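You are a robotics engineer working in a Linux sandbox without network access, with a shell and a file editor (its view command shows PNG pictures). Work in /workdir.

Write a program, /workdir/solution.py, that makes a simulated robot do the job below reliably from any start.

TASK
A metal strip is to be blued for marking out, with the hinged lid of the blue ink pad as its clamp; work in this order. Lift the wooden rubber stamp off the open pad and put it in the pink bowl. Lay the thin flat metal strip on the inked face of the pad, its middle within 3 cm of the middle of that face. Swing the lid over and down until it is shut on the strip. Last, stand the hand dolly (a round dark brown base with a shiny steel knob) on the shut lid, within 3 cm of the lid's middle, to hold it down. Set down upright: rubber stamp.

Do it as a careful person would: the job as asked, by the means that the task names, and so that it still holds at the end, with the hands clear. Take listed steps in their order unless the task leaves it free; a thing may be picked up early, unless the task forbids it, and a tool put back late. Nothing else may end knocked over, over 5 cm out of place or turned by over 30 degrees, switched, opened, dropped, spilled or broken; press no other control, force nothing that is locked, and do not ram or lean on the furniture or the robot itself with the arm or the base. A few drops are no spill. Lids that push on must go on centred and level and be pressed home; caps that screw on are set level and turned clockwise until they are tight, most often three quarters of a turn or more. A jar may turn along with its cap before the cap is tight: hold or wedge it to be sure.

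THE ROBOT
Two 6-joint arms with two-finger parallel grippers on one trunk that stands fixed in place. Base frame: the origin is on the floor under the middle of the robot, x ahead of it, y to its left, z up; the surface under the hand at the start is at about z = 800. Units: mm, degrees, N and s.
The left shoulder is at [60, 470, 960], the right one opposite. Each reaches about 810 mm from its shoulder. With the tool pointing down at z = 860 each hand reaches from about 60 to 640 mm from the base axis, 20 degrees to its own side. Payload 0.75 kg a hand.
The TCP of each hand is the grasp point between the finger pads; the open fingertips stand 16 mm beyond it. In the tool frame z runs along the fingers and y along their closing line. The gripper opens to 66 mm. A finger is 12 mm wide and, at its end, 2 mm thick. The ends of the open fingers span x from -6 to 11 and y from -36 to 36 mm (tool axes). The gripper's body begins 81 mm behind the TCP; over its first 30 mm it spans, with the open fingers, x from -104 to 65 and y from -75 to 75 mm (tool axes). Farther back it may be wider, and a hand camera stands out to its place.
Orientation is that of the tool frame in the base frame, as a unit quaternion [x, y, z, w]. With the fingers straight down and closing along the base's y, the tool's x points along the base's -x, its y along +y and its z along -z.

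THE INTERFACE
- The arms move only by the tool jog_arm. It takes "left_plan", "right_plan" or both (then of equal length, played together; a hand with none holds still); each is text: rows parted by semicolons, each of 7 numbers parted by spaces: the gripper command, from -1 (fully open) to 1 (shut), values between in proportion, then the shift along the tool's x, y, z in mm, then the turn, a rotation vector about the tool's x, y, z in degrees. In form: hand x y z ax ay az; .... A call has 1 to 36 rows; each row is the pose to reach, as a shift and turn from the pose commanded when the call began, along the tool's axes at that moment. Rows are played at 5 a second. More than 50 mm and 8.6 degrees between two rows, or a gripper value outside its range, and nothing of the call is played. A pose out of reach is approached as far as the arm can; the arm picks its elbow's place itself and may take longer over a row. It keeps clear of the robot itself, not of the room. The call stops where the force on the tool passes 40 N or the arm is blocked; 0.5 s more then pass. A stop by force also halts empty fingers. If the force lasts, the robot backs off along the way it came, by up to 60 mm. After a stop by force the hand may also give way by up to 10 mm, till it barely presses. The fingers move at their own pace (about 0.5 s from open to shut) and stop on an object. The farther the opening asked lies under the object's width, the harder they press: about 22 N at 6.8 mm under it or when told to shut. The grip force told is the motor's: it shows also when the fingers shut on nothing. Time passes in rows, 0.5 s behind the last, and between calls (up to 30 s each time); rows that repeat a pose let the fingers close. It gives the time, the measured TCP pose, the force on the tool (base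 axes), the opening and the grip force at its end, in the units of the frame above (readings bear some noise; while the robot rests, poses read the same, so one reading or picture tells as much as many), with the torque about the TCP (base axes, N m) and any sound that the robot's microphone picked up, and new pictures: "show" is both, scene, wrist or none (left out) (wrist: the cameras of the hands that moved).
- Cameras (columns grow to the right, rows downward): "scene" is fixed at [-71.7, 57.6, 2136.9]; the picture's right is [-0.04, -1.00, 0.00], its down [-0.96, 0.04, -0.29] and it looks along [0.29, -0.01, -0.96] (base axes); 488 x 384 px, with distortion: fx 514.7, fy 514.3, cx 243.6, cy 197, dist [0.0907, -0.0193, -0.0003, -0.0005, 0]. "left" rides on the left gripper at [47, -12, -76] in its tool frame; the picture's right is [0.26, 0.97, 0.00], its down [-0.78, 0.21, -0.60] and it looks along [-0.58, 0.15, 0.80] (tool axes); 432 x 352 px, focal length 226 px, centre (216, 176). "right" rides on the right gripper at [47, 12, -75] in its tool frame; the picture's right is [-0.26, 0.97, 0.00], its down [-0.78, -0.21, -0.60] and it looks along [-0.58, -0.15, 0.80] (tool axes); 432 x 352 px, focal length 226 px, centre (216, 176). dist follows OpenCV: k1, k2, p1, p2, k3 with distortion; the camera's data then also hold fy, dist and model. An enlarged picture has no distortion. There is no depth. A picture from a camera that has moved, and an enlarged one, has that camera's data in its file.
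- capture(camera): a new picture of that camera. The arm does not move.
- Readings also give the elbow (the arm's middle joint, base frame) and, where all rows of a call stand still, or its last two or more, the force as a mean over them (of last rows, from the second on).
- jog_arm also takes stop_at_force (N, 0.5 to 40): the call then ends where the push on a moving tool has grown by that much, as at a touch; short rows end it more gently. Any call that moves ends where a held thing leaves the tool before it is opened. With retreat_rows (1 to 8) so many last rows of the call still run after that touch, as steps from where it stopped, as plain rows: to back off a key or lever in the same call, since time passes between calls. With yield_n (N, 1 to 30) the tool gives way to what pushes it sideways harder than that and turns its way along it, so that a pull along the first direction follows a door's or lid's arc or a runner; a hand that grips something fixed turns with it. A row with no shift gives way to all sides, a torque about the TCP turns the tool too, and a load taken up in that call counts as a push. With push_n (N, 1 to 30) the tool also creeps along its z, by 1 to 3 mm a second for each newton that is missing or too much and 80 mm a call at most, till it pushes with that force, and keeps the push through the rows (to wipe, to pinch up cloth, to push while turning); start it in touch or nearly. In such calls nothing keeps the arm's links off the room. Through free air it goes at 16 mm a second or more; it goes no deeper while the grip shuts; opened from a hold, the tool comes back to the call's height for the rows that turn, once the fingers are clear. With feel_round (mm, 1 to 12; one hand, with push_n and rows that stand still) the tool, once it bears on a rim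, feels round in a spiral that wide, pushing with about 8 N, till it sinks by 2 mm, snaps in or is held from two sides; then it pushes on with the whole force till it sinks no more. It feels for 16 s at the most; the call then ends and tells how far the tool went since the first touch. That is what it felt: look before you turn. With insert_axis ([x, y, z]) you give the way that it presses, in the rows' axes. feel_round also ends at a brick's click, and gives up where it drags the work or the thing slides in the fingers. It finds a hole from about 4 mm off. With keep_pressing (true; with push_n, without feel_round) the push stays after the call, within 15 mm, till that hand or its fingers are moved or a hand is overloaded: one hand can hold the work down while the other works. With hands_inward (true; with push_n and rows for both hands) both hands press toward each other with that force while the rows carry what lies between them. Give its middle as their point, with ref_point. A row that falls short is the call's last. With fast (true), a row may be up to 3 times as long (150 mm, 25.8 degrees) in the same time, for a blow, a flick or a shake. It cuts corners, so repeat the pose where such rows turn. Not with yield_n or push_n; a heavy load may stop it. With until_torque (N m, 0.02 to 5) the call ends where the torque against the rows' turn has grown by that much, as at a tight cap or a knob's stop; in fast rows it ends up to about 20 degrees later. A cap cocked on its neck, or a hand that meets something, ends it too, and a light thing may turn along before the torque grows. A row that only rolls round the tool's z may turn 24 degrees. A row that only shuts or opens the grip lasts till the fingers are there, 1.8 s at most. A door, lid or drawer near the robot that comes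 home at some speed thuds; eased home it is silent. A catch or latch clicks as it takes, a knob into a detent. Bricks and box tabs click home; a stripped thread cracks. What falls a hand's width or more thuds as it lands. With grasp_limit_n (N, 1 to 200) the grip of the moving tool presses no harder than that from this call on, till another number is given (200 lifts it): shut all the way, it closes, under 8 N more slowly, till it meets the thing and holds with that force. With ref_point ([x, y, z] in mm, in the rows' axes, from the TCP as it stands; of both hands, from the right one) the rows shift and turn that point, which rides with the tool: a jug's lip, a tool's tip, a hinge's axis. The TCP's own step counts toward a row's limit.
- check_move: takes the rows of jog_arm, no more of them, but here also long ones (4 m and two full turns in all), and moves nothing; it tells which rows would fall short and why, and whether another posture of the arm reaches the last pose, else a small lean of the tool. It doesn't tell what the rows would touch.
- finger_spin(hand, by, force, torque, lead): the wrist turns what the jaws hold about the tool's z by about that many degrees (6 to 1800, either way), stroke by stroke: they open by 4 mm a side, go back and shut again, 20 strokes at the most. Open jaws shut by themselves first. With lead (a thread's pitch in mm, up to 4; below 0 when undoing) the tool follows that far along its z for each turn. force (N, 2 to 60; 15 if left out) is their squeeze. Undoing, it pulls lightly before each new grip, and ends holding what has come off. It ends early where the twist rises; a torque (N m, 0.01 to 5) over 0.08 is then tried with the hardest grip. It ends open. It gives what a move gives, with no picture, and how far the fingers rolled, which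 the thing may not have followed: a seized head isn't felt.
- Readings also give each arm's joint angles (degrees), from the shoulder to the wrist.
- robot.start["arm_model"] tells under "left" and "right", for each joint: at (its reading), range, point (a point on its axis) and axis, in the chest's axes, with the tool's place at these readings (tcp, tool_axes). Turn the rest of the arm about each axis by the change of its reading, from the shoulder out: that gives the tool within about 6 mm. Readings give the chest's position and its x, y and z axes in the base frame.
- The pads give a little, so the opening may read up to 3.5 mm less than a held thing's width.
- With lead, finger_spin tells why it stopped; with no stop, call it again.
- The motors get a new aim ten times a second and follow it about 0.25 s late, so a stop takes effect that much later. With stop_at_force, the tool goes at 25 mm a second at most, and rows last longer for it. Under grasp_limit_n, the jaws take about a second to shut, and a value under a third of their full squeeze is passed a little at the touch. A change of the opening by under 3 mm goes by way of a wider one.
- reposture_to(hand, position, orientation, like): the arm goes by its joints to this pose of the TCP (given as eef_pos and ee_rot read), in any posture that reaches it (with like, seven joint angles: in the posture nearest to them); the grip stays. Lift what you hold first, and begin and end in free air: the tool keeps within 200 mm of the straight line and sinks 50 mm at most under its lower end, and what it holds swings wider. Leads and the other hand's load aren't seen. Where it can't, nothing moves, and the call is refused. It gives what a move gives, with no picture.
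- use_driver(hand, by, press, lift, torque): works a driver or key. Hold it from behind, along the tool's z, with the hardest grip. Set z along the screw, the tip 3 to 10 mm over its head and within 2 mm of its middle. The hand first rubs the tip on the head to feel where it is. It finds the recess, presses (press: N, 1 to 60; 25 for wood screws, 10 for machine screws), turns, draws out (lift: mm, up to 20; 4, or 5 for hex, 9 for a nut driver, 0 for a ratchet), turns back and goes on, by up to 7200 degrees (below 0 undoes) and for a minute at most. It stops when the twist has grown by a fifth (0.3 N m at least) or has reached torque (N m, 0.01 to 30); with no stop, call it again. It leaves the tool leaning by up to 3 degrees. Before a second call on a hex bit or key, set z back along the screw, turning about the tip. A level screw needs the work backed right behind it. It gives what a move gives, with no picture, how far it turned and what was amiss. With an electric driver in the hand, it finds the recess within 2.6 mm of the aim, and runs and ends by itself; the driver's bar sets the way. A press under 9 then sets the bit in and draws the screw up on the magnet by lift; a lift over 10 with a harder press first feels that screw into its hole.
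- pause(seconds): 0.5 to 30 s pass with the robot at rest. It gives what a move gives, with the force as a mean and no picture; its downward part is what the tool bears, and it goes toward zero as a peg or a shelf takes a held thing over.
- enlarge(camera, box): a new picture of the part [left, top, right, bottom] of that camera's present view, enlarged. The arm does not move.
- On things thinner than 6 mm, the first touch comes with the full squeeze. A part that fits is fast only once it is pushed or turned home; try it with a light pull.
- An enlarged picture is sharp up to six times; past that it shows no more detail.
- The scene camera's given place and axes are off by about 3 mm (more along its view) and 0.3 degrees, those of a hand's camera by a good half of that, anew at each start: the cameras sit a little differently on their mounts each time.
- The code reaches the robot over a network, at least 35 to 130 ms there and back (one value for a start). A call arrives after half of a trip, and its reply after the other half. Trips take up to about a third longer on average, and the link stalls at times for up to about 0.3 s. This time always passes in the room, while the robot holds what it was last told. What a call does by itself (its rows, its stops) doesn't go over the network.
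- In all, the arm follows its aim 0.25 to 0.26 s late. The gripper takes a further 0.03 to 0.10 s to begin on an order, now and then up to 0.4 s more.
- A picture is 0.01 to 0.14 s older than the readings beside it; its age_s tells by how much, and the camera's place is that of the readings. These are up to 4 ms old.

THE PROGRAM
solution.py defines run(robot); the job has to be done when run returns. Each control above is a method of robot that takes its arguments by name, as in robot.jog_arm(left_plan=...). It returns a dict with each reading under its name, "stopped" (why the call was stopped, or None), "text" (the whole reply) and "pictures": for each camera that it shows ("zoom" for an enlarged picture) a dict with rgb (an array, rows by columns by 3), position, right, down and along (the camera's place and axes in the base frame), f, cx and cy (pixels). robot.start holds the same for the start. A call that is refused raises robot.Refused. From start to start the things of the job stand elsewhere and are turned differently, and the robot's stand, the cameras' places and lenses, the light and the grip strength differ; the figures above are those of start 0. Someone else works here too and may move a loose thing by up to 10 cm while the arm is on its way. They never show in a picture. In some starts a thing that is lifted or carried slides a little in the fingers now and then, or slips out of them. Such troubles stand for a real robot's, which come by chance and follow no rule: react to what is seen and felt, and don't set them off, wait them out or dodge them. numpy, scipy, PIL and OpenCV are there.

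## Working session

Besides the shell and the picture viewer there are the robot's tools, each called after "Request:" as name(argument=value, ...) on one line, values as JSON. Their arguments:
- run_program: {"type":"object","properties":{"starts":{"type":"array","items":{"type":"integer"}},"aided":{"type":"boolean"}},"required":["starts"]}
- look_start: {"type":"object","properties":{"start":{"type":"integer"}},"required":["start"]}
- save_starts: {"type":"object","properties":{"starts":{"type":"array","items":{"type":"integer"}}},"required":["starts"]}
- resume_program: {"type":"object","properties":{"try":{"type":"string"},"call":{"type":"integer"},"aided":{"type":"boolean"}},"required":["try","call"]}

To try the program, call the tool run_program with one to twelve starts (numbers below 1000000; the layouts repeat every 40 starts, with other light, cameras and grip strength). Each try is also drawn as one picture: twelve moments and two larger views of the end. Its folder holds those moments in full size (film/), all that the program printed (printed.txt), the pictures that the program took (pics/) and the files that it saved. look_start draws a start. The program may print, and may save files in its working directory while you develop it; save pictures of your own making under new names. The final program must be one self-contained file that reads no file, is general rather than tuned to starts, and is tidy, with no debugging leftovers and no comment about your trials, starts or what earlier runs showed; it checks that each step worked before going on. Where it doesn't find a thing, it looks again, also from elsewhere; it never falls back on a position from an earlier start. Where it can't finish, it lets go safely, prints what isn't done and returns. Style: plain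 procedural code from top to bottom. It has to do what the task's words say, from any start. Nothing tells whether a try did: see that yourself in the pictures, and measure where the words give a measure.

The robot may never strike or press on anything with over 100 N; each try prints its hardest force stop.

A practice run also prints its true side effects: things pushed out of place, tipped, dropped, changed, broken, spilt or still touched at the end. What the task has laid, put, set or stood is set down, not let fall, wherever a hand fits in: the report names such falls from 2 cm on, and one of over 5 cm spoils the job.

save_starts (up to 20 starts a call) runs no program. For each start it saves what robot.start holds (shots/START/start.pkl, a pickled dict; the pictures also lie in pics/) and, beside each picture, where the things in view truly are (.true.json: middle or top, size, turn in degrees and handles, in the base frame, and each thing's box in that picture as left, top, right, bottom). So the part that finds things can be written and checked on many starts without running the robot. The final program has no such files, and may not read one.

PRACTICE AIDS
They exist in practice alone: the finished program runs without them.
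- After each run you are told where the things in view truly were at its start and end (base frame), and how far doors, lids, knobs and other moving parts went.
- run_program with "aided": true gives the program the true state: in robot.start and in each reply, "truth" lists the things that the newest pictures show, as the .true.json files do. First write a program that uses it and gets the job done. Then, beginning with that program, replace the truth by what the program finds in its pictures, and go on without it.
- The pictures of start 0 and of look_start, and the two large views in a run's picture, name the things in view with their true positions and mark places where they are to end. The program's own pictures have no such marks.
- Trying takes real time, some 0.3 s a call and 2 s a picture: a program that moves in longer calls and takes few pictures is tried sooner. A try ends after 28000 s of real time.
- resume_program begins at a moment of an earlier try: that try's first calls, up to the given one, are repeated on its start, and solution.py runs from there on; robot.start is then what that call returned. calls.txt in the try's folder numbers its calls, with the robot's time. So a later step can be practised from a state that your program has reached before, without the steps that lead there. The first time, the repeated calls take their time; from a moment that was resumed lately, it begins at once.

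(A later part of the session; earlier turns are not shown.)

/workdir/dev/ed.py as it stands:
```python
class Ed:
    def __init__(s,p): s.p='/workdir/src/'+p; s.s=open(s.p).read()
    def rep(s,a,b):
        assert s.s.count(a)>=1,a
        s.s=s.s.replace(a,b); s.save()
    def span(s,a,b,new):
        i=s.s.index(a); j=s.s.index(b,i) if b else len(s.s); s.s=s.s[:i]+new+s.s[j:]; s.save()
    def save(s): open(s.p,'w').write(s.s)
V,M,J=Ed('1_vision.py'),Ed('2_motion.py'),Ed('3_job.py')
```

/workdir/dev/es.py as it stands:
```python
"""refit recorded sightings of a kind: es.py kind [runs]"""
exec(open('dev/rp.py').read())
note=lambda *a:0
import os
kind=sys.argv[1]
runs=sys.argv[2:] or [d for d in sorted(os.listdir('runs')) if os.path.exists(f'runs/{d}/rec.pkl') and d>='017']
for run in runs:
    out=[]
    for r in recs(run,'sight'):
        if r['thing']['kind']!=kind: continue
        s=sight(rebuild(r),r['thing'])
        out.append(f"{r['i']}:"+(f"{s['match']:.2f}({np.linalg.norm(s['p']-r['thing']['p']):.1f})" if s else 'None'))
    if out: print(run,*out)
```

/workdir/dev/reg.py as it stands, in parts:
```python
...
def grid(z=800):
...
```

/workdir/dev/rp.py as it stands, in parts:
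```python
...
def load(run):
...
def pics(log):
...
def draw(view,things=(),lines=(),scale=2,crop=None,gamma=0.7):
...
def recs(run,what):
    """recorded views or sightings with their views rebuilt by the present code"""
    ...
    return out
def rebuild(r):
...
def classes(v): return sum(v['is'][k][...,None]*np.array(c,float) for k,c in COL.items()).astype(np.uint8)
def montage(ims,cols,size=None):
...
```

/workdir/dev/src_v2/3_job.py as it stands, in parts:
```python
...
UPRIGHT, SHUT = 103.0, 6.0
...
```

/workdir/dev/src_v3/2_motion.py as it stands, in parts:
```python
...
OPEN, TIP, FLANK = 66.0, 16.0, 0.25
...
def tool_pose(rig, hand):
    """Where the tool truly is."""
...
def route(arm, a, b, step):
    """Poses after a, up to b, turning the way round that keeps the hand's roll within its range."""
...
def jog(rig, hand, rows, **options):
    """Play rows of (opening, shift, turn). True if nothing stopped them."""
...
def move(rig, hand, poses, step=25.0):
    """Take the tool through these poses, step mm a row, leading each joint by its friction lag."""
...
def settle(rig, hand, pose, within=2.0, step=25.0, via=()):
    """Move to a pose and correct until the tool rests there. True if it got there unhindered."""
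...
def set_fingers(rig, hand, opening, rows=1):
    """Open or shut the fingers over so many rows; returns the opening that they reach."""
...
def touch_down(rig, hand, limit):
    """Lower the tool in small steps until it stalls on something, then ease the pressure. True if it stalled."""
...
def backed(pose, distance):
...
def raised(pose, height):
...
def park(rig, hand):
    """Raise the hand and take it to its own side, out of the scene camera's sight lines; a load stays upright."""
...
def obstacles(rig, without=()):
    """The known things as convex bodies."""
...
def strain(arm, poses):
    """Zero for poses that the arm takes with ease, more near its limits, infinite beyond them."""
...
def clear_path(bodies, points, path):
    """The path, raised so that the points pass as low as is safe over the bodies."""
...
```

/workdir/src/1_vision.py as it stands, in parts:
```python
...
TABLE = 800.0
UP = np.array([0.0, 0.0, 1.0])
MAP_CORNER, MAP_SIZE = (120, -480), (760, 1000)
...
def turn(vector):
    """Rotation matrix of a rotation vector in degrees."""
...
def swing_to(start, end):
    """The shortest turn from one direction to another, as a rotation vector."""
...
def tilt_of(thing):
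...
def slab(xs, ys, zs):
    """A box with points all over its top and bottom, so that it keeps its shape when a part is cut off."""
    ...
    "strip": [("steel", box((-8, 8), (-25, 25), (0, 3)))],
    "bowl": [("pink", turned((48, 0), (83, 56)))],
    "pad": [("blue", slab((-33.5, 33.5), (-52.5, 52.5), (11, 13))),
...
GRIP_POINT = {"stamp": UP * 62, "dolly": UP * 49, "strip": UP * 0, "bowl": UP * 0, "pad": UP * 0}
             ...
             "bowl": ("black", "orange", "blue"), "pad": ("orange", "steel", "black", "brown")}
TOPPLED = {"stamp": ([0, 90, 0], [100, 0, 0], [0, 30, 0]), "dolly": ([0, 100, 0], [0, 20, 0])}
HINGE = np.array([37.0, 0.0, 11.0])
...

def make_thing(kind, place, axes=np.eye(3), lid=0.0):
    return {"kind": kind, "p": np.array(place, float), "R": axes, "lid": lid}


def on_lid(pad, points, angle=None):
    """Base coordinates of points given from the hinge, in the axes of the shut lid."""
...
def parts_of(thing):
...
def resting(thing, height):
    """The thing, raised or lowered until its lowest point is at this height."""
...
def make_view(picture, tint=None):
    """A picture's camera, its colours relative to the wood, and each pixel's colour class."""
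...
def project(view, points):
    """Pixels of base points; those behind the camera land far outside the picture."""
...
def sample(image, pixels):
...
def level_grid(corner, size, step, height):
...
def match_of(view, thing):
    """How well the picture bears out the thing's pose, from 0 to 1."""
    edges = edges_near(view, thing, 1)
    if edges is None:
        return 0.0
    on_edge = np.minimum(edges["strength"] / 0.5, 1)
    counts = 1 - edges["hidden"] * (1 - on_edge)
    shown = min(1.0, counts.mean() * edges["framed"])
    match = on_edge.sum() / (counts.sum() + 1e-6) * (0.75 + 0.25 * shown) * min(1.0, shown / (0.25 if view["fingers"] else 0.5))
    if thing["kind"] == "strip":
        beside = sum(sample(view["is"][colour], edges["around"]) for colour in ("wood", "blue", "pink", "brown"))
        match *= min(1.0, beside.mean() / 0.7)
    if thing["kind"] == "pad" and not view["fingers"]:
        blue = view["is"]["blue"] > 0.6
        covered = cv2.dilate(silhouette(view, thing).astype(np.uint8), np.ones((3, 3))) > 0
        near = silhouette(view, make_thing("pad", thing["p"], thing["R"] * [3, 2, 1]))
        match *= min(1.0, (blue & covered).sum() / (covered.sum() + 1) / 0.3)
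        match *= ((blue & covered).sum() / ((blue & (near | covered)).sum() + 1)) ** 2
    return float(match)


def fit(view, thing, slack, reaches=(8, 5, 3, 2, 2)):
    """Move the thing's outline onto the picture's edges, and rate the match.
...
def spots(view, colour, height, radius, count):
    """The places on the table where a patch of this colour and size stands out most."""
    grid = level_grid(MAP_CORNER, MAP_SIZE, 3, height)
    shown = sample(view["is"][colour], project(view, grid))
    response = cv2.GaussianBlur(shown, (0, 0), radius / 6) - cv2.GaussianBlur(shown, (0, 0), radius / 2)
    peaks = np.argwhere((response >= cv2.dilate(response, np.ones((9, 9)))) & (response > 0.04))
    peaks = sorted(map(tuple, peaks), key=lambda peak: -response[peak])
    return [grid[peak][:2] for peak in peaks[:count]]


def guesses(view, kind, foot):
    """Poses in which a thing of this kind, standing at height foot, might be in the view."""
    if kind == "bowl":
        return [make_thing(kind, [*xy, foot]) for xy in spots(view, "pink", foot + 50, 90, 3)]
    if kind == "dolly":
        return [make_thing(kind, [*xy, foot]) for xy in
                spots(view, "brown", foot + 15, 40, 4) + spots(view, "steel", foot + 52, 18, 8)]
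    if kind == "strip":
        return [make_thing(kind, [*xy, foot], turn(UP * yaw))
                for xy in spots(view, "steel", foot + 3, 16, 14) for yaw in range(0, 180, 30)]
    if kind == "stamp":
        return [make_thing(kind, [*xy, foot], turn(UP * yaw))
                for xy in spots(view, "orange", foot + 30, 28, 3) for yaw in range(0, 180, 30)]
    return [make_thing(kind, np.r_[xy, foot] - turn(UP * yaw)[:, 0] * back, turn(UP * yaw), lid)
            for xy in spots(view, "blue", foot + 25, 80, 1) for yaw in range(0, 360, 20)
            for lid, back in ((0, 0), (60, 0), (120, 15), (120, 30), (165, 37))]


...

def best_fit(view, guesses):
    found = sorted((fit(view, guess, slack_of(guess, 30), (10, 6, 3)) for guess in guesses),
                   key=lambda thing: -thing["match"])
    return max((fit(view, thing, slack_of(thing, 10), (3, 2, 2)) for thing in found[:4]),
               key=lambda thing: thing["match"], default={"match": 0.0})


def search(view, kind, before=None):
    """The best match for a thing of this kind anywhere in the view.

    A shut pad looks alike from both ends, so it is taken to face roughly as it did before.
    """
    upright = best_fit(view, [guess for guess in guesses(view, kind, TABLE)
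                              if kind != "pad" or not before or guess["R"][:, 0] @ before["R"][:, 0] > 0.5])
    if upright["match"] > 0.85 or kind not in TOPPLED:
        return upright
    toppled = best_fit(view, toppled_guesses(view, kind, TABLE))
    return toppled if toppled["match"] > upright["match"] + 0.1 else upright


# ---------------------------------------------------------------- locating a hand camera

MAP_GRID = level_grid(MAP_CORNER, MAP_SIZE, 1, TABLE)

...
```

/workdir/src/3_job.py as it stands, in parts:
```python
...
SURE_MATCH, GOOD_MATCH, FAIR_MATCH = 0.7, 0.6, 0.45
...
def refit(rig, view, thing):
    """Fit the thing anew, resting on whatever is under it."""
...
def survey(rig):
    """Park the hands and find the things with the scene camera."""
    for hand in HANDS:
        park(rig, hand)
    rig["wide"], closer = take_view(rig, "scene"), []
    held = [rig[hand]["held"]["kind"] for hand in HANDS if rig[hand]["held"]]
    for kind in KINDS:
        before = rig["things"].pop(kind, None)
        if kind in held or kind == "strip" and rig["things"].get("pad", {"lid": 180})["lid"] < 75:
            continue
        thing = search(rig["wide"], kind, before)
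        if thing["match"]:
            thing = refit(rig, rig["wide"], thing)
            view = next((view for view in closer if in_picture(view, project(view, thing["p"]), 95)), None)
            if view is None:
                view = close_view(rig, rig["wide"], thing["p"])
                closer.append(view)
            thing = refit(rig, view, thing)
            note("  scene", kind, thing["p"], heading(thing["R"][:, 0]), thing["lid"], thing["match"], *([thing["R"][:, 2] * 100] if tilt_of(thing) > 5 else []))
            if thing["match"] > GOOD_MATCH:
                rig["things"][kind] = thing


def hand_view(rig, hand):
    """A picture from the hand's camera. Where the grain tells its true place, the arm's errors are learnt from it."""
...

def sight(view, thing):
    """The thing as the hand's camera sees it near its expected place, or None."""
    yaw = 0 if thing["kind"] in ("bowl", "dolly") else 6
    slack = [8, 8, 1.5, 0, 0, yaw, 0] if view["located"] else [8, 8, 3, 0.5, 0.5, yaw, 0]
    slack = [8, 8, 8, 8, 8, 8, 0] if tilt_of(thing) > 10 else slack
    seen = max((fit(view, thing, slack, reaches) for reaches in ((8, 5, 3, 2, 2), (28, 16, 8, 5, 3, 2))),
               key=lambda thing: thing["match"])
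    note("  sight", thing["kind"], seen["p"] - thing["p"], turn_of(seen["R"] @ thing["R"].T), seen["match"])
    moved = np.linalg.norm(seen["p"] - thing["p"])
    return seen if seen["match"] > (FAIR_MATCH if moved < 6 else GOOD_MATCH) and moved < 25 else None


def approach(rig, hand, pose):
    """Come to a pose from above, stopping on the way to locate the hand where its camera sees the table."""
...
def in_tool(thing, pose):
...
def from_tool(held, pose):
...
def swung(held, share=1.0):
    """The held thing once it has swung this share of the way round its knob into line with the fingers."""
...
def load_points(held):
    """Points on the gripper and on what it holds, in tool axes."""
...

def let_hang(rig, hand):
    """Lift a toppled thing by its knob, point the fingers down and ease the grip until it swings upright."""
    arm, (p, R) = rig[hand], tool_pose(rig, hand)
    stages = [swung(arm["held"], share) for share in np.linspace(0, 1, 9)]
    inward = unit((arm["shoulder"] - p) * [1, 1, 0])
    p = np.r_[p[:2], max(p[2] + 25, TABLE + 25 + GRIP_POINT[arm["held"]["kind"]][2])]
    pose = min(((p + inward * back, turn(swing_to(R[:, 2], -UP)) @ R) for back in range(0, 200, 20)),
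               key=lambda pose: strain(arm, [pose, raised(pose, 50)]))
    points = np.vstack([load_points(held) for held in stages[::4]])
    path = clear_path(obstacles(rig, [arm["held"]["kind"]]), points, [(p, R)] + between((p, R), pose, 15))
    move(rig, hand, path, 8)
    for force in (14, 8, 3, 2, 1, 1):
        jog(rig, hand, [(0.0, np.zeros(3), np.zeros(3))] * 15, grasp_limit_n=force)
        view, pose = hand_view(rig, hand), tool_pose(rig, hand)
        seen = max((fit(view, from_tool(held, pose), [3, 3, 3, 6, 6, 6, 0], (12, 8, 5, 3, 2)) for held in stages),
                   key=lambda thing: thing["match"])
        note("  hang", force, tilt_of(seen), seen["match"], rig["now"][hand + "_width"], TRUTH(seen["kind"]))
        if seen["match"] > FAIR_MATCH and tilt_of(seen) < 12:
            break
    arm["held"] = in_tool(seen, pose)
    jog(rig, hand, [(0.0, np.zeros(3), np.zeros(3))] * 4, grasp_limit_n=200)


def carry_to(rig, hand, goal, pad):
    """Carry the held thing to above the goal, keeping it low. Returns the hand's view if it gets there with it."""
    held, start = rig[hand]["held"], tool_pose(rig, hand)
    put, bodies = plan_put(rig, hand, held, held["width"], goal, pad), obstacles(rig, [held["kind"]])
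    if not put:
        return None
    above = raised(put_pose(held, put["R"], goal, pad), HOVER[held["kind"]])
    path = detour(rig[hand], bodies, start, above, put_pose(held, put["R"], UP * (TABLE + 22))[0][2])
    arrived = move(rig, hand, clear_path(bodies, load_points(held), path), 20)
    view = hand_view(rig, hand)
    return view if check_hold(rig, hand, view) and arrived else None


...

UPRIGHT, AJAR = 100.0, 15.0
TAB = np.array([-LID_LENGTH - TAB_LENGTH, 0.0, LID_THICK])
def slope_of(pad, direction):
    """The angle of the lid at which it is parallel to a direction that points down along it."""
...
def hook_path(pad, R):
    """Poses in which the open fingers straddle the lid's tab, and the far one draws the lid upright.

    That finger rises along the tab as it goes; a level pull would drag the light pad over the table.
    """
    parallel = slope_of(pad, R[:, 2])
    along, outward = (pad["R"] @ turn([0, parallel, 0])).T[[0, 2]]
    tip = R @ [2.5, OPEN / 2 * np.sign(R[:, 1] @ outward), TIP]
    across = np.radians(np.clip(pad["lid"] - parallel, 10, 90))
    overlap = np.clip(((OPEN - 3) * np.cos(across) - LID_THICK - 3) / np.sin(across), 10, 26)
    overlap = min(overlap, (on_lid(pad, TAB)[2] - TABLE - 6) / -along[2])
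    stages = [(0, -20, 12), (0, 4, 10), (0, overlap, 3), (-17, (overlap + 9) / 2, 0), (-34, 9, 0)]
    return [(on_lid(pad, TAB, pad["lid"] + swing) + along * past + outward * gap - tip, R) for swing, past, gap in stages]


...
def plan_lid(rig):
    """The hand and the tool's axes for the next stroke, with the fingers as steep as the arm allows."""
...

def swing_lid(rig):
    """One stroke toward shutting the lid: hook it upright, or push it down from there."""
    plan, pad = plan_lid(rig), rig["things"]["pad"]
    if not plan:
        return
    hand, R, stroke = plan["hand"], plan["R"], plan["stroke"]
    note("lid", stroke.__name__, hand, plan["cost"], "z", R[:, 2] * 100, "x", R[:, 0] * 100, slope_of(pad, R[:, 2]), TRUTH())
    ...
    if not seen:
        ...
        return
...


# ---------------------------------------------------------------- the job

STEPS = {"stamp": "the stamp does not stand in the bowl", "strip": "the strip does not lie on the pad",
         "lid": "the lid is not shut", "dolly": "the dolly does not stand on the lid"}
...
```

```bash
cd /workdir; cat > /tmp/e5.py <<'EOF'
exec(open('/workdir/dev/ed.py').read())
V.rep('''TOPPLED = {"stamp": ([0, 90, 0], [100, 0, 0], [0, 30, 0]), "dolly": ([0, 100, 0], [0, 20, 0])}''',
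'''# Turns from upright in which a thing lies on a level surface, and some in which it may lean on something.
LYING = {"stamp": ([0, 90, 0], [110, 0, 0]), "dolly": ([0, 109, 0],)}
LEANING = {"stamp": ([0, 30, 0], [0, 75, 0], [90, 0, 0]), "dolly": ([0, 20, 0], [0, 90, 0])}''')
V.rep('''def make_thing(kind, place, axes=np.eye(3), lid=0.0):
    return {"kind": kind, "p": np.array(place, float), "R": axes, "lid": lid}''','''def make_thing(kind, place, axes=np.eye(3), lid=0.0, leaning=False):
    return {"kind": kind, "p": np.array(place, float), "R": axes, "lid": lid, "leaning": leaning}''')
V.span('def guesses(view, kind, foot):','def best_fit(','''def upright_guesses(view, kind):
    """Poses in which a thing of this kind might stand in the view."""
    if kind == "bowl":
        return [make_thing(kind, place) for place in spots(view, "pink", 50, 90, 3)]
    if kind == "dolly":
        return [make_thing(kind, place) for place in spots(view, "brown", 15, 40, 4) + spots(view, "steel", 52, 18, 8)]
    if kind == "pad":
        return [make_thing(kind, place - turn(UP * yaw)[:, 0] * back, turn(UP * yaw), lid)
                for place in spots(view, "blue", 25, 80, 1) for yaw in range(0, 360, 20)
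                for lid, back in ((0, 0), (60, 0), (120, 15), (120, 30), (165, 37))]
    places = spots(view, "steel", 3, 16, 14) if kind == "strip" else spots(view, "orange", 30, 28, 3)
    return [make_thing(kind, place, turn(UP * yaw)) for place in places for yaw in range(0, 180, 30)]


def toppled_guesses(view, kind, leaning):
    """Poses in which a thing of this kind might lie or lean in the view."""
    colour, height = ("orange", 30) if kind == "stamp" else ("brown", 10)
    poses = [turn(UP * yaw) @ turn(fall) for yaw in range(0, 360, 30) for fall in (LEANING if leaning else LYING)[kind]]
    return [resting(make_thing(kind, place - R[:, 2] * height, R, leaning=leaning), TABLE)
            for place in spots(view, colour, 20, 28, 3) for R in poses]


def slack_of(thing, shift, rise=0.0):
    """How a thing is free to differ from a guess: in few ways, if it rests on a level surface."""
    if thing["leaning"]:
        return [shift, shift, 5, 6, 6, shift, 0]
    round_thing = thing["kind"] in ("bowl", "dolly") and tilt_of(thing) < 10
    return [shift, shift, rise, 0, 0, 0 if round_thing else shift, shift if thing["kind"] == "pad" else 0]


''')
V.span('''    upright = best_fit(view, [guess''','''

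# ---------------------------------------------------------------- locating''','''    best = best_fit(view, [guess for guess in upright_guesses(view, kind)
                           if kind != "pad" or not before or guess["R"][:, 0] @ before["R"][:, 0] > 0.5])
    for leaning in (False, True):
        if kind in LYING and best["match"] < 0.88:
            toppled = best_fit(view, toppled_guesses(view, kind, leaning))
            if toppled["match"] > best["match"] + 0.06 and tilt_of(toppled) > 12:
                best = toppled
    return best
''')
V.rep('''    grid = level_grid(MAP_CORNER, MAP_SIZE, 3, height)''','''    grid = level_grid(MAP_CORNER, MAP_SIZE, 3, TABLE + height)''')
V.rep('''    return [grid[peak][:2] for peak in peaks[:count]]''','''    return [grid[peak] - UP * height for peak in peaks[:count]]''')
V.rep('''"""The places on the table where a patch of this colour and size stands out most."""''','''"""The places on the table over which, at this height, a patch of this colour and size stands out most."""''')
J.rep('''            thing = refit(rig, view, thing)
            note("  scene"''','''            thing = refit(rig, view, thing)
            if thing["match"] < 0.85 and (other := search(view, kind, before))["match"]:
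                thing = max(thing, refit(rig, view, other), key=lambda thing: thing["match"])
            note("  scene"''')
J.span('''    yaw = 0 if thing["kind"] in ("bowl", "dolly") else 6''','''    note("  sight"''','''    slack = slack_of(thing, 8, 1.5 if view["located"] else 3)
    starts = [dict(thing, lid=lid) for lid in range(0, 171, 15) if any_lid] + [thing]
    start = max((fit(view, start, slack, (8, 5, 3)) for start in starts), key=lambda thing: thing["match"])
    seen = max((fit(view, dict(thing, lid=start["lid"]), slack, reaches)
                for reaches in ((8, 5, 3, 2, 2), (28, 16, 8, 5, 3, 2))), key=lambda thing: thing["match"])
''')
J.rep('def sight(view, thing):','def sight(view, thing, any_lid=False):')
J.rep('''seen["match"])
    moved = np''','''seen["match"], *([thing["lid"], seen["lid"]] if thing["kind"] == "pad" else []))
    moved = np''')
EOF
python3 /tmp/e5.py; cat > dev/el.py <<'EOF'
"""lid angles from recorded hand views"""
exec(open('dev/rp.py').read())
note=lambda *a:0
import os,time
runs=sys.argv[1:] or [d for d in sorted(os.listdir('runs')) if os.path.exists(f'runs/{d}/rec.pkl') and d>='017']
for run in runs:
    out=[]
    for r in recs(run,'sight'):
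        if r['thing']['kind']!='pad': continue
        t=dict(r['thing'],leaning=False); s=sight(rebuild(r),t,True)
        out.append(f"{r['i']}:{t['lid']:.0f}>"+(f"{s['lid']:.0f}/{s['match']:.2f}({np.linalg.norm(s['p']-t['p']):.0f})" if s else 'None'))
    if out: print(run,*out)
EOF
sed -i "s/s=sight(rebuild(r),r\['thing'\])/s=sight(rebuild(r),dict(r['thing'],leaning=r['thing'].get('leaning',tilt_of(r['thing'])>10)))/" dev/es.py
time python3 dev/el.py; time python3 dev/ts.py 022_start65 023_start65 | cut -c1-220
```

```text
017_start0 48:121>125/0.96(1) 64:121>123/0.85(1) 67:121>122/0.84(1) 81:87>88/0.89(1) 87:87>87/0.96(1) 122:4>0/0.86(1)
017_start6 81:120>121/0.96(1) 97:120>124/0.83(1) 100:120>123/0.84(1) 112:104>106/0.84(1) 115:104>104/0.83(1) 127:71>70/0.91(2) 131:71>70/0.91(2) 151:0>0/0.80(3)
018_start42 54:121>123/0.94(1) 71:123>124/0.82(3) 74:123>122/0.84(2) 88:123>125/0.83(3) 92:123>125/0.83(4) 104:118>121/0.74(2) 107:118>118/0.83(2) 119:91>88/0.92(1) 122:91>89/0.90(2) 144:18>0/0.91(3) 149:18>0/0.79(1)
018_start48 50:121>123/0.93(2) 67:121>122/0.85(2) 72:121>122/0.83(1) 86:91>90/0.90(2) 89:91>91/0.94(3) 113:0>0/0.84(2)
018_start58 56:120>123/0.93(1) 73:122>125/0.82(3) 76:122>123/0.83(2) 89:117>122/0.77(2) 92:117>119/0.82(1) 104:98>99/0.84(2) 108:98>99/0.82(2) 135:0>0/0.76(1)
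018_start74 60:121>109/0.94(3)
018_start75 55:121>125/0.95(1) 72:121>125/0.80(7) 75:121>121/0.81(8) 88:108>110/0.91(2) 94:108>108/0.75(4) 106:77>76/0.88(1) 109:77>76/0.93(2)
019_start42 8:123>124/0.84(2) 10:123>123/0.82(4) 22:91>86/0.73(2) 26:91>90/0.83(2) 43:18>0/0.78(3) 47:18>0/0.71(2) 69:18>0/0.79(3) 74:18>0/0.73(1) 96:18>0/0.79(3) 100:18>0/0.72(1) 117:18>0/0.79(3) 122:18>0/0.73(1)
020_start6 7:121>121/0.90(2) 10:121>122/0.88(3) 25:86>85/0.77(1) 28:86>87/0.84(1) 50:0>1/0.80(3)
022_start65 57:170>170/0.92(2) 74:170>170/0.84(1) 77:170>170/0.84(5) 91:137>138/0.90(1) 93:137>138/0.90(1) 105:102>102/0.88(1) 108:102>103/0.87(3) 124:51>65/0.93(1) 127:51>64/0.93(1) 150:0>0/0.79(2)
023_start65 146:170>170/0.92(2) 163:170>170/0.83(1) 166:170>170/0.86(1) 182:168>143/0.82(1) 185:168>145/0.83(5) 201:134>135/0.89(1) 203:134>135/0.91(2) 215:100>101/0.87(1) 218:100>102/0.87(2) 231:29>65/1.00(2) 234:29>None 256:4>10/0.98(2) 260:4>12/0.89(1) 285:0>0/0.77(1)
start65 1 pad(348,97,0 y1 l170)0.92 bow(516,-61,0)0.77 sta(426,56,13)0.75 str(312,299,-0)0.99 dol(314,-80,0)0.91 5.5s
start65 37 pad(348,97,-0 y1 l170)1.00 bow(520,-59,0)0.76 sta(498,-75,18 T90)0.69 str(312,299,-0)0.99 dol(314,-80,0)0.91 4.6s
start65 67 pad(347,95,-0 y1 l170)0.94 bow(520,-59,0)0.76 sta(498,-75,18 T90)0.69 str(345,95,13)1.00 dol(314,-80,0)0.91 4.7s
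start65 84 pad(341,95,0 y1 l137)0.85 bow(520,-59,0)0.76 sta(498,-74,18 T90)0.69 str(339,95,13)1.00 dol(314,-80,0)0.91 5.1s
start65 98 pad(340,95,0 y1 l102)0.87 bow(520,-59,0)0.77 sta(498,-75,18 T90)0.69 str(338,95,13)1.00 dol(314,-80,0)0.91 4.7s
start65 117 pad(343,96,0 y1 l22)0.98 bow(520,-59,0)0.76 sta(498,-75,18 T90)0.69 dol(314,-80,0)0.91 4.5s
start65 136 pad(339,95,0 y1 l10)0.98 bow(520,-59,0)0.76 sta(498,-74,18 T90)0.69 dol(314,-80,0)0.91 4.5s
start65 162 pad(338,94,0 y1 l11)0.99 bow(520,-59,0)0.76 sta(498,-75,18 T90)0.69 dol(341,95,19)0.90 4.3s
start65 1 pad(348,97,0 y1 l170)0.92 bow(516,-61,0)0.77 sta(426,56,13)0.75 str(312,299,-0)0.99 dol(314,-80,0)0.91 5.1s
start65 39 pad(348,97,0 y0 l170)0.98 bow(516,-61,0)0.76 sta(312,-16,14 T90)0.84 str(312,299,-0)0.99 dol(313,-81,0)0.91 4.6s
start65 59 pad(348,97,0 y0 l170)0.98 bow(516,-61,0)0.76 sta(301,-12,16 T88)0.83 str(312,299,-0)0.99 dol(313,-81,0)0.91 4.2s
start65 101 pad(348,97,-0 y0 l170)1.00 bow(516,-61,0)0.77 sta(399,-122,0)0.99 str(312,299,-0)0.99 dol(313,-81,0)0.91 1.6s
start65 125 pad(348,97,0 y0 l170)1.00 bow(516,-61,0)0.77 sta(514,-62,4)0.85 str(312,299,-0)0.99 dol(313,-81,0)0.91 1.6s
start65 156 pad(346,95,-0 y1 l170)0.87 bow(516,-61,0)0.77 sta(515,-62,4)0.85 str(348,96,13)1.00 dol(313,-81,0)0.91 1.6s
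start65 175 pad(339,94,0 y1 l168)0.85 bow(516,-61,0)0.77 sta(515,-62,4)0.85 str(340,96,13)1.00 dol(313,-81,0)0.91 1.6s
start65 194 pad(339,95,0 y1 l134)0.85 bow(516,-61,0)0.77 sta(515,-62,4)0.85 str(340,96,13)1.00 dol(313,-81,0)0.91 1.6s
start65 208 pad(338,95,0 y2 l100)0.87 bow(516,-61,0)0.77 sta(515,-62,4)0.85 str(340,96,13)1.00 dol(313,-81,0)0.91 1.6s
start65 224 pad(341,96,0 y2 l22)0.97 bow(516,-61,0)0.77 sta(515,-62,4)0.85 dol(313,-81,0)0.91 1.4s
start65 249 pad(386,96,0 y2 l4)0.99 bow(516,-61,0)0.76 sta(514,-62,4)0.85 dol(313,-81,0)0.91 1.4s
start65 269 pad(393,95,0 y2 l2)0.98 bow(516,-61,0)0.77 sta(515,-62,4)0.85 dol(313,-81,0)0.91 1.4s
start65 296 pad(391,95,0 y2 l8)0.98 bow(516,-61,0)0.76 sta(515,-62,4)0.85 dol(394,98,19)0.91 1.3s
real	0m16.669s
user	0m16.576s
sys	0m0.116s

real	1m7.615s
user	1m7.382s
sys	0m0.161s
```

```bash
cd /workdir; cat > /tmp/v4.py <<'EOF'
exec(open('dev/rp.py').read())
ims=[[],[],[],[]]
for run,i0,place,foot in (('022_start65',1,(400,60,813),813),('022_start65',37,(515,-60,804),804),('023_start65',39,(300,-10,800),800),('023_start65',59,(290,-10,800),800)):
    P=pics(load(run)); w=[p for i,c,p in P if i==i0][0]; tint=make_view(w)['tint']
    zs=[make_view(p,tint) for i,c,p in P if i0<i<i0+4 and c=='zoom']
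    v=min(zs,key=lambda v:np.linalg.norm(project(v,np.array(place,float))-[244,192]))
    ims[0].append(draw(v,[],scale=3,crop=(place,320,260)))
    for k,g in enumerate((upright_guesses(v,'stamp'),toppled_guesses(v,'stamp',False),toppled_guesses(v,'stamp',True))):
        t=best_fit(v,[resting(x,foot) for x in g]); print(run,i0,k,t['p'],t['R'][:,2]*100,t['R'][2]*100,round(t['match'],2))
        ims[k+1].append(draw(v,[t],scale=3,crop=(place,320,260)))
montage(sum(ims,[]),4)
EOF
python3 /tmp/v4.py
```

```text
022_start65 1 0 [433.2  55.  813. ] [ -0.   0. 100.] [ -0.  -0. 100.] 0.65
022_start65 1 1 [412.1  55.3 849. ] [ 93.9  -3.  -34.2] [ -0.   94.  -34.2] 0.57
022_start65 1 2 [407.8  54.9 854. ] [ 98.1   3.9 -18.8] [  0.9  98.2 -18.8] 0.45
022_start65 37 0 [529.2 -41.9 804. ] [  0.   0. 100.] [ -0.   0. 100.] 0.56
022_start65 37 1 [545.5 -63.1 818.5] [-71.6  69.8   0. ] [-100.    0.    0.] 0.59
022_start65 37 2 [552.  -56.7 806. ] [-32.2  33.5  88.6] [-45.8  -7.7  88.6] 0.76
023_start65 39 0 [272.5   7.9 800. ] [  0.   0. 100.] [ -0.   0. 100.] 0.54
023_start65 39 1 [312.2 -15.9 814.5] [-92.2  38.6  -0. ] [-100.    0.   -0.] 0.84
023_start65 39 2 [310.6 -15.3 825. ] [-91.9  38.5   7.8] [-99.7  -0.3   7.8] 0.89
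023_start65 59 0 [272.5   6.7 800. ] [ -0.  -0. 100.] [  0.  -0. 100.] 0.47
023_start65 59 1 [300.7 -11.8 814.5] [-92.1  38.9  -0. ] [-100.    0.   -0.] 0.93
023_start65 59 2 [299.1 -11.6 824.7] [-91.5  39.6   7.6] [-99.6   5.5   7.6] 0.88
```

View /workdir/dev/a.png

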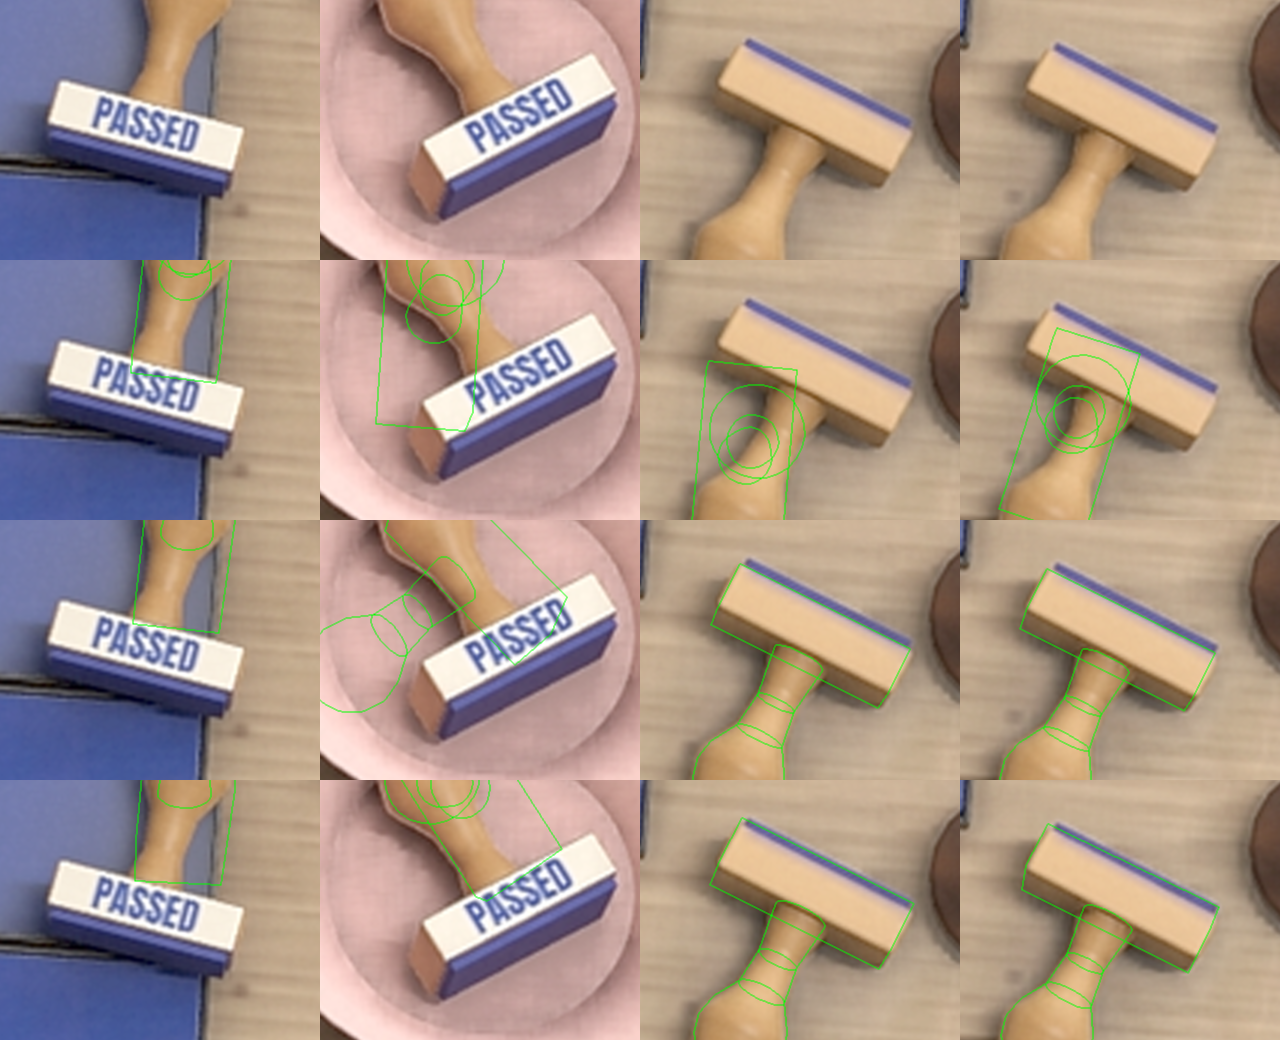

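```bash
cd /workdir; cat > /tmp/e6.py <<'EOF'
exec(open('/workdir/dev/ed.py').read())
V.rep('''    colour, height = ("orange", 30) if kind == "stamp" else ("brown", 10)''','''    colour, heights = ("orange", (25, 55)) if kind == "stamp" else ("brown", (10,))''')
V.rep('''for place in spots(view, colour, 20, 28, 3) for R in poses]''','''for place in spots(view, colour, 20, 28, 2) for R in poses for height in heights]''')
V.rep('best["match"] < 0.88:','best["match"] < 0.8:')
V.rep('''    if thing["kind"] == "pad" and not view["fingers"]:''','''    if thing["kind"] == "stamp" and not view["fingers"]:
        inside = project(view, np.vstack([(points + points.mean(0)) / 2 for _, points in parts_of(thing)[:1]]))[None]
        match *= min(1.0, 1.25 * sum(sample(view["is"][colour], inside) for colour in ("orange", "steel", "blue")).mean())
    if thing["kind"] == "pad" and not view["fingers"]:''')
V.rep('''        inside = project(view, np.vstack([(points + points.mean(0)) / 2 for _, points in parts_of(thing)[:1]]))[None]
''','''        inside = project(view, thing["p"] + slab((-10, 10), (-26, 26), (8, 16)) @ thing["R"].T)[None]
''')
J.rep('if thing["match"] < 0.85 and (other','if thing["match"] < 0.8 and (other')
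EOF
python3 /tmp/e6.py; python3 /tmp/v4.py; time python3 dev/ts.py 022_start65 023_start65 | cut -c1-220 | awk 'NR<3||(NR>8&&NR<14)'
cat > dev/tv.py <<'EOF'
import sys,json,pickle,time; exec(open('src/1_vision.py').read())
np.set_printoptions(suppress=True,linewidth=200,precision=1)
N={'pad':'ink pad','stamp':'rubber stamp','strip':'aluminium offcut','dolly':'hand dolly','bowl':'pink bowl'}
M={k:[] for k in N}
for s in map(int,sys.argv[1:]):
    P=pickle.load(open(f'shots/{s}/start.pkl','rb'))['pictures']['scene']; T={t['name']:t.get('centre',t.get('top')) for t in json.load(open(f'shots/{s}/pics/000_scene.true.json'))['things']}
    v=make_view(P); off=None
    for k in N:
        t=search(v,k)
        if not t['match']: print(s,k,'none'); continue
        if k=='stamp': t=fit(v,resting(t,813),slack_of(t,10))
        e=t['p'][:2]-T[N[k]][:2] if N[k] in T else np.zeros(2)*np.nan
        if off is None: off=e
        else: e=e-off
        M[k].append(t['match'])
        if not np.linalg.norm(e)<9 or t['match']<0.65 or tilt_of(t)>5: print(s,k,e,round(t['match'],2),round(tilt_of(t)))
print({k:np.round(np.percentile(m,[0,10,50]),2).tolist() for k,m in M.items()})
EOF
ls shots | tr '\n' ' '; time python3 dev/tv.py $(ls shots)
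```

```text
022_start65 1 0 [433.2  55.  813. ] [ -0.   0. 100.] [ -0.  -0. 100.] 0.65
022_start65 1 1 [388.4  66.2 827.5] [ 98.2 -19.1  -0. ] [-100.   -0.   -0.] 0.71
022_start65 1 2 [385.8  66.8 821.6] [ 93.9 -19.5  28.2] [-95.9  -4.   28.2] 0.92
022_start65 37 0 [550.2 -50.5 804. ] [  0.   0. 100.] [  0.   0. 100.] 0.32
022_start65 37 1 [498.1 -74.6 818.5] [83.6 54.8  0. ] [-100.    0.    0.] 0.69
022_start65 37 2 [500.3 -70.2 815.8] [80.1 53.4 27.1] [ 0.4 96.3 27.1] 0.83
023_start65 39 0 [282.4   3.2 800. ] [ -0.  -0. 100.] [  0.  -0. 100.] 0.48
023_start65 39 1 [312.2 -15.9 814.5] [-92.3  38.6  -0. ] [-100.    0.   -0.] 0.8
023_start65 39 2 [310.4 -15.4 825.3] [-91.9  38.8   7.1] [-99.7   0.7   7.1] 0.75
023_start65 59 0 [272.5   6.7 800. ] [ -0.  -0. 100.] [  0.  -0. 100.] 0.46
023_start65 59 1 [300.7 -11.9 814.5] [-92.1  39.1  -0. ] [-100.    0.   -0.] 0.93
023_start65 59 2 [299.2 -11.4 824.7] [-91.8  39.1   7.1] [-99.7   0.6   7.1] 0.86
start65 1 pad(348,97,0 y1 l170)0.92 bow(516,-61,0)0.77 sta(385,67,25 T73)0.91 str(312,299,-0)0.99 dol(314,-80,0)0.91 3.5s
start65 37 pad(348,97,-0 y1 l170)1.00 bow(520,-59,0)0.76 sta(494,-68,30 T74)0.82 str(312,299,-0)0.99 dol(314,-80,0)0.91 3.7s
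start65 1 pad(348,97,0 y1 l170)0.92 bow(516,-61,0)0.77 sta(385,67,25 T73)0.91 str(312,299,-0)0.99 dol(314,-80,0)0.91 3.8s
start65 39 pad(348,97,0 y0 l170)0.98 bow(516,-61,0)0.76 sta(312,-16,14 T90)0.80 str(312,299,-0)0.99 dol(313,-81,0)0.91 5.1s
start65 59 pad(348,97,0 y0 l170)0.98 bow(516,-61,0)0.76 sta(301,-12,14 T90)0.76 str(312,299,-0)0.99 dol(313,-81,0)0.91 5.2s
start65 101 pad(348,97,-0 y0 l170)1.00 bow(516,-61,0)0.77 sta(399,-122,0)0.99 str(312,299,-0)0.99 dol(313,-81,0)0.91 1.2s
start65 125 pad(348,97,0 y0 l170)1.00 bow(516,-61,0)0.77 sta(514,-62,4)0.85 str(312,299,-0)0.99 dol(313,-81,0)0.91 1.2s
0 1 10 11 12 13 14 15 16 17 18 19 2 20 21 22 23 24 25 26 27 28 29 3 30 31 32 33 34 35 36 37 38 39 4 5 6 7 8 9 10 pad [3.  9.9] 0.94 0
19 pad [ 5.9 -7.6] 0.99 0
25 dolly [ 0.6 -0.7] 0.55 0
25 bowl [ 14.8 -24.7] 0.39 0
34 strip [ 0.7 10.8] 0.72 0
{'pad': [0.91, 0.94, 0.98], 'stamp': [0.88, 0.94, 0.97], 'strip': [0.72, 0.99, 1.0], 'dolly': [0.55, 0.84, 0.88], 'bowl': [0.39, 0.8, 0.99]}
real	0m54.621s
user	0m54.346s
sys	0m0.159s

real	0m57.703s
user	0m57.665s
sys	0m0.064s
```

```bash
cd /workdir; cat > /tmp/v5.py <<'EOF'
exec(open('dev/rp.py').read())
a,b=[],[]
for s in (25,19,34):
    P=pickle.load(open(f'shots/{s}/start.pkl','rb'))['pictures']['scene']; v=make_view(P)
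    T=[search(v,k) for k in KINDS]; print(s,[round(t['match'],2) for t in T], np.median(v['rgb'][150:250,150:350].reshape(-1,3),0))
    c=project(v,np.array([400,0,800.]))
    f=lambda im,k:cv2.getRectSubPix(im,(330*k,220*k),(float(c[0]*k),float(c[1]*k)))
    a.append(f(draw(v,T,scale=2,gamma=1),2)); b.append(f(cv2.resize(classes(v),None,fx=2,fy=2),2))
montage([a[0],b[0],a[1],b[1],a[2],b[2]],2,(600,400))
EOF
python3 /tmp/v5.py
```

```text
25 [0.97, 0.39, 0.98, 0.99, 0.55] [124. 111.  98.]
19 [0.99, 0.8, 0.96, 1.0, 0.87] [157. 126. 100.]
34 [0.99, 0.92, 0.96, 0.72, 0.84] [163. 128.  93.]
```

View /workdir/dev/a.png

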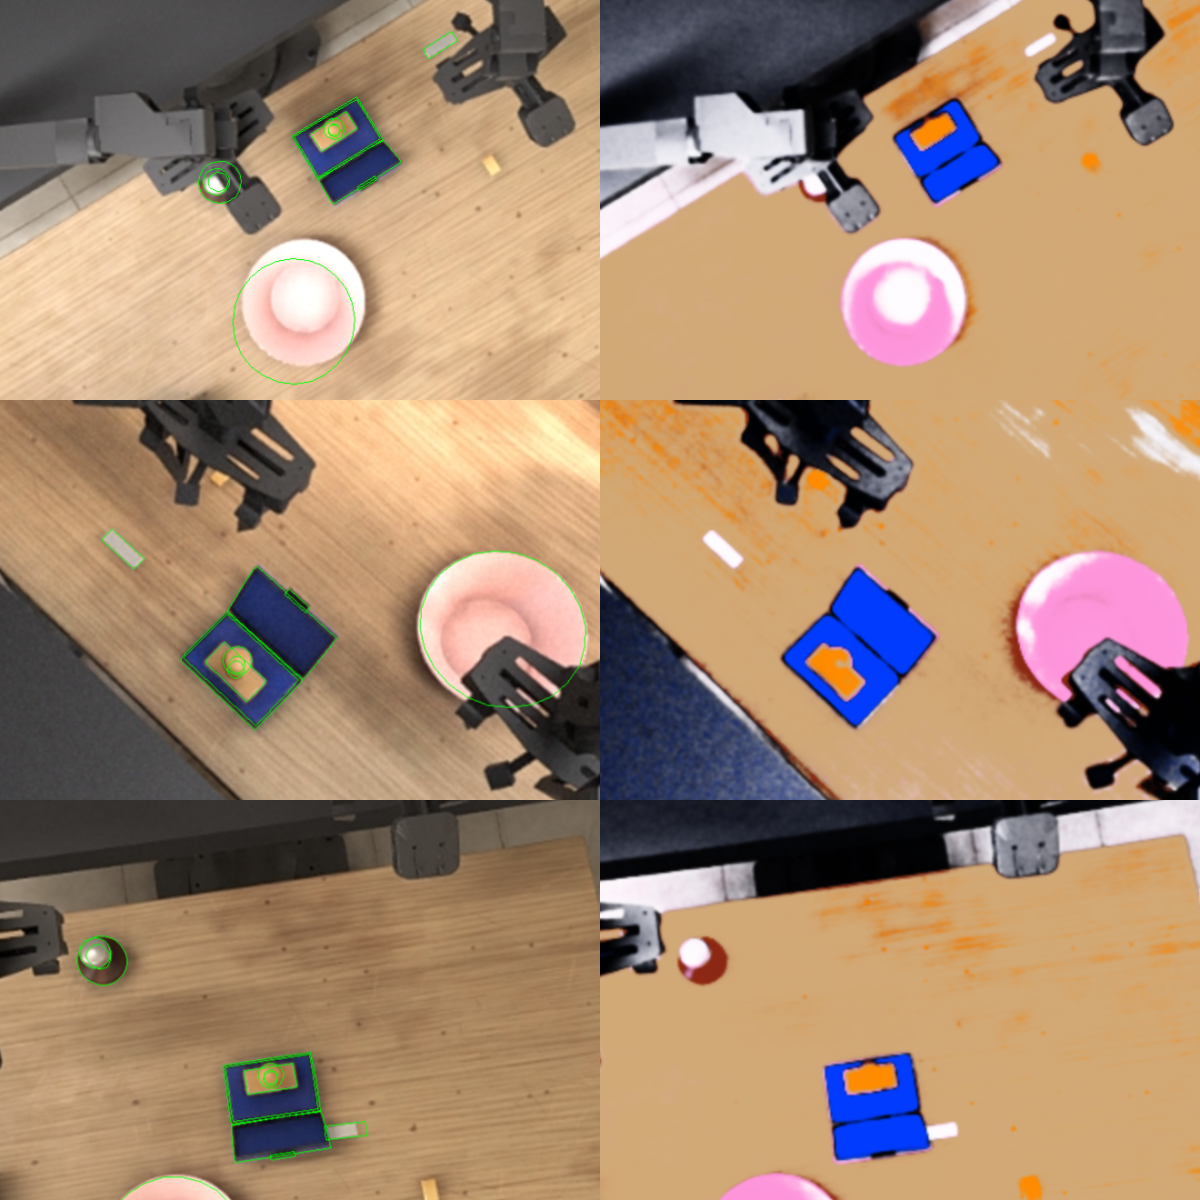

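```bash
cd /workdir; cat > /tmp/e7.py <<'EOF'
exec(open('/workdir/dev/ed.py').read())
V.rep('"bowl": [("pink", turned','"bowl": [("pink steel", turned')
J.span('def let_hang(rig, hand):','def carry_to(','''def let_hang(rig, hand, spot):
    """Take a toppled thing by its knob to above a spot and ease the grip until it swings upright."""
    arm, start = rig[hand], raised(tool_pose(rig, hand), 25)
    stages = [swung(arm["held"], share) for share in np.linspace(0, 1, 9)]
    place, axes = spot + UP * (20 + GRIP_POINT[arm["held"]["kind"]][2]), turn(swing_to(start[1][:, 2], -UP)) @ start[1]
    _, end = min((strain(arm, [(place, turn(UP * yaw) @ axes)]) + abs(yaw) / 30, yaw) for yaw in range(-165, 181, 15))
    path = [start] + route(arm, start, (place, turn(UP * end) @ axes), 15)
    points = np.vstack([load_points(held) for held in stages[::4]])
    move(rig, hand, clear_path(obstacles(rig, [arm["held"]["kind"]]), points, path), 12)
    for force in (14, 8, 5, 3, 2, 1):
        if not jog(rig, hand, [(0.0, np.zeros(3), np.zeros(3))] * 15, grasp_limit_n=force):
            break
        view, pose = hand_view(rig, hand), tool_pose(rig, hand)
        seen = max((fit(view, from_tool(held, pose), [3, 3, 3, 6, 6, 6, 0], (12, 8, 5, 3, 2)) for held in stages),
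                   key=lambda thing: thing["match"])
        note("  hang", force, tilt_of(seen), seen["match"], rig["now"][hand + "_width"], TRUTH(seen["kind"]))
        arm["held"] = in_tool(seen, pose)
        if seen["match"] > FAIR_MATCH and tilt_of(seen) < 15:
            break
    jog(rig, hand, [(0.0, np.zeros(3), np.zeros(3))] * 4, grasp_limit_n=200)


''')
J.rep('let_hang(rig, hand)\n','let_hang(rig, hand, plan["goal"])\n')
J.rep('UPRIGHT, AJAR = 100.0, 15.0','UPRIGHT, AJAR, SHUT = 100.0, 45.0, 8.0')
J.rep('''    stages = [(0, -20, 12), (0, 4, 10), (0, overlap, 3), (-17, (overlap + 9) / 2, 0), (-34, 9, 0)]
    return [(on_lid(pad, TAB, pad["lid"] + swing) + along * past + outward * gap - tip, R) for swing, past, gap in stages]''',
'''    swing = np.clip(pad["lid"] - 85, 15, 35)
    stages = [(0, -20, 12), (0, 4, 10), (0, overlap, 3), (swing / 2, (overlap + 9) / 2, 0), (swing, 9, 0)]
    return [(on_lid(pad, TAB, pad["lid"] - by) + along * past + outward * gap - tip, R) for by, past, gap in stages]''')
J.span('def swing_lid(rig):','''

# ---------------------------------------------------------------- the job''','''def face_lid(rig):
    """Plan a stroke and bring its hand near; plan anew if that hand sees the lid at another angle."""
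    for _ in range(3):
        plan, pad = plan_lid(rig), rig["things"]["pad"]
        if not plan:
            break
        hand, start = plan["hand"], backed(plan["stroke"](pad, plan["R"])[0], 50)
        note("lid", plan["stroke"].__name__, hand, plan["cost"], "z", plan["R"][:, 2] * 100, "x", plan["R"][:, 0] * 100, slope_of(pad, plan["R"][:, 2]), TRUTH())
        seen = approach(rig, hand, start) and sight(hand_view(rig, hand), pad, any_lid=True)
        if not seen:
            rig["failed"].append(("lid", plan["R"]))
            break
        rig["things"]["pad"] = seen
        if abs(seen["lid"] - pad["lid"]) < 10:
            return plan
        park(rig, hand)
    return None


def swing_lid(rig):
    """One stroke toward shutting the lid: hook it upright, or push it down from there."""
    plan = face_lid(rig)
    if not plan:
        return
    pad, hand, R, stroke = rig["things"]["pad"], plan["hand"], plan["R"], plan["stroke"]
    pushing = stroke is push_path
    if pushing:
        set_fingers(rig, hand, 0.0)
    path = stroke(pad, R)
    went = settle(rig, hand, path[1], 2.5, 10, path[:1])
    if went:
        path = stroke(sight(hand_view(rig, hand), pad) or pad, R)
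        went = settle(rig, hand, path[2], 1.5, 4) and move(rig, hand, path[3:], 4 if pushing else 2.5)
    pressed = went and pushing and touch_down(rig, hand, 18)
    note("  end", went, pressed, tool_pose(rig, hand)[0] - path[-1][0], TRUTH())
    if not went:
        rig["failed"].append(("lid", R))
    move(rig, hand, [(stand_off if pushing else backed)(tool_pose(rig, hand), 50)], 12)
    rig[hand]["opening"] = OPEN
    if pressed:
        set_fingers(rig, hand, OPEN)
        seen = sight(hand_view(rig, hand), dict(pad, lid=0.0), any_lid=True)
        rig["done"]["lid"] = not seen or seen["lid"] < SHUT
''')
EOF
python3 /tmp/e7.py; python3 dev/tv.py 25 19 21 30 3 4;python3 dev/es.py bowl
```

```text
25 dolly [ 0.6 -0.7] 0.55 0
19 pad [ 5.9 -7.6] 0.99 0
{'pad': [0.96, 0.96, 0.98], 'stamp': [0.94, 0.94, 0.96], 'strip': [0.99, 0.99, 1.0], 'dolly': [0.55, 0.69, 0.86], 'bowl': [0.89, 0.89, 0.96]}
017_start0 17:0.81(2.9)
017_start6 50:0.81(1.4)
018_start42 19:0.80(2.7)
018_start45 47:0.79(2.4)
018_start48 18:0.77(2.0)
018_start58 21:0.81(2.3)
018_start66 20:0.78(2.8)
018_start74 22:0.82(2.7)
018_start75 17:0.79(1.2)
022_start65 26:0.82(3.3)
023_start65 116:0.79(3.0)
```

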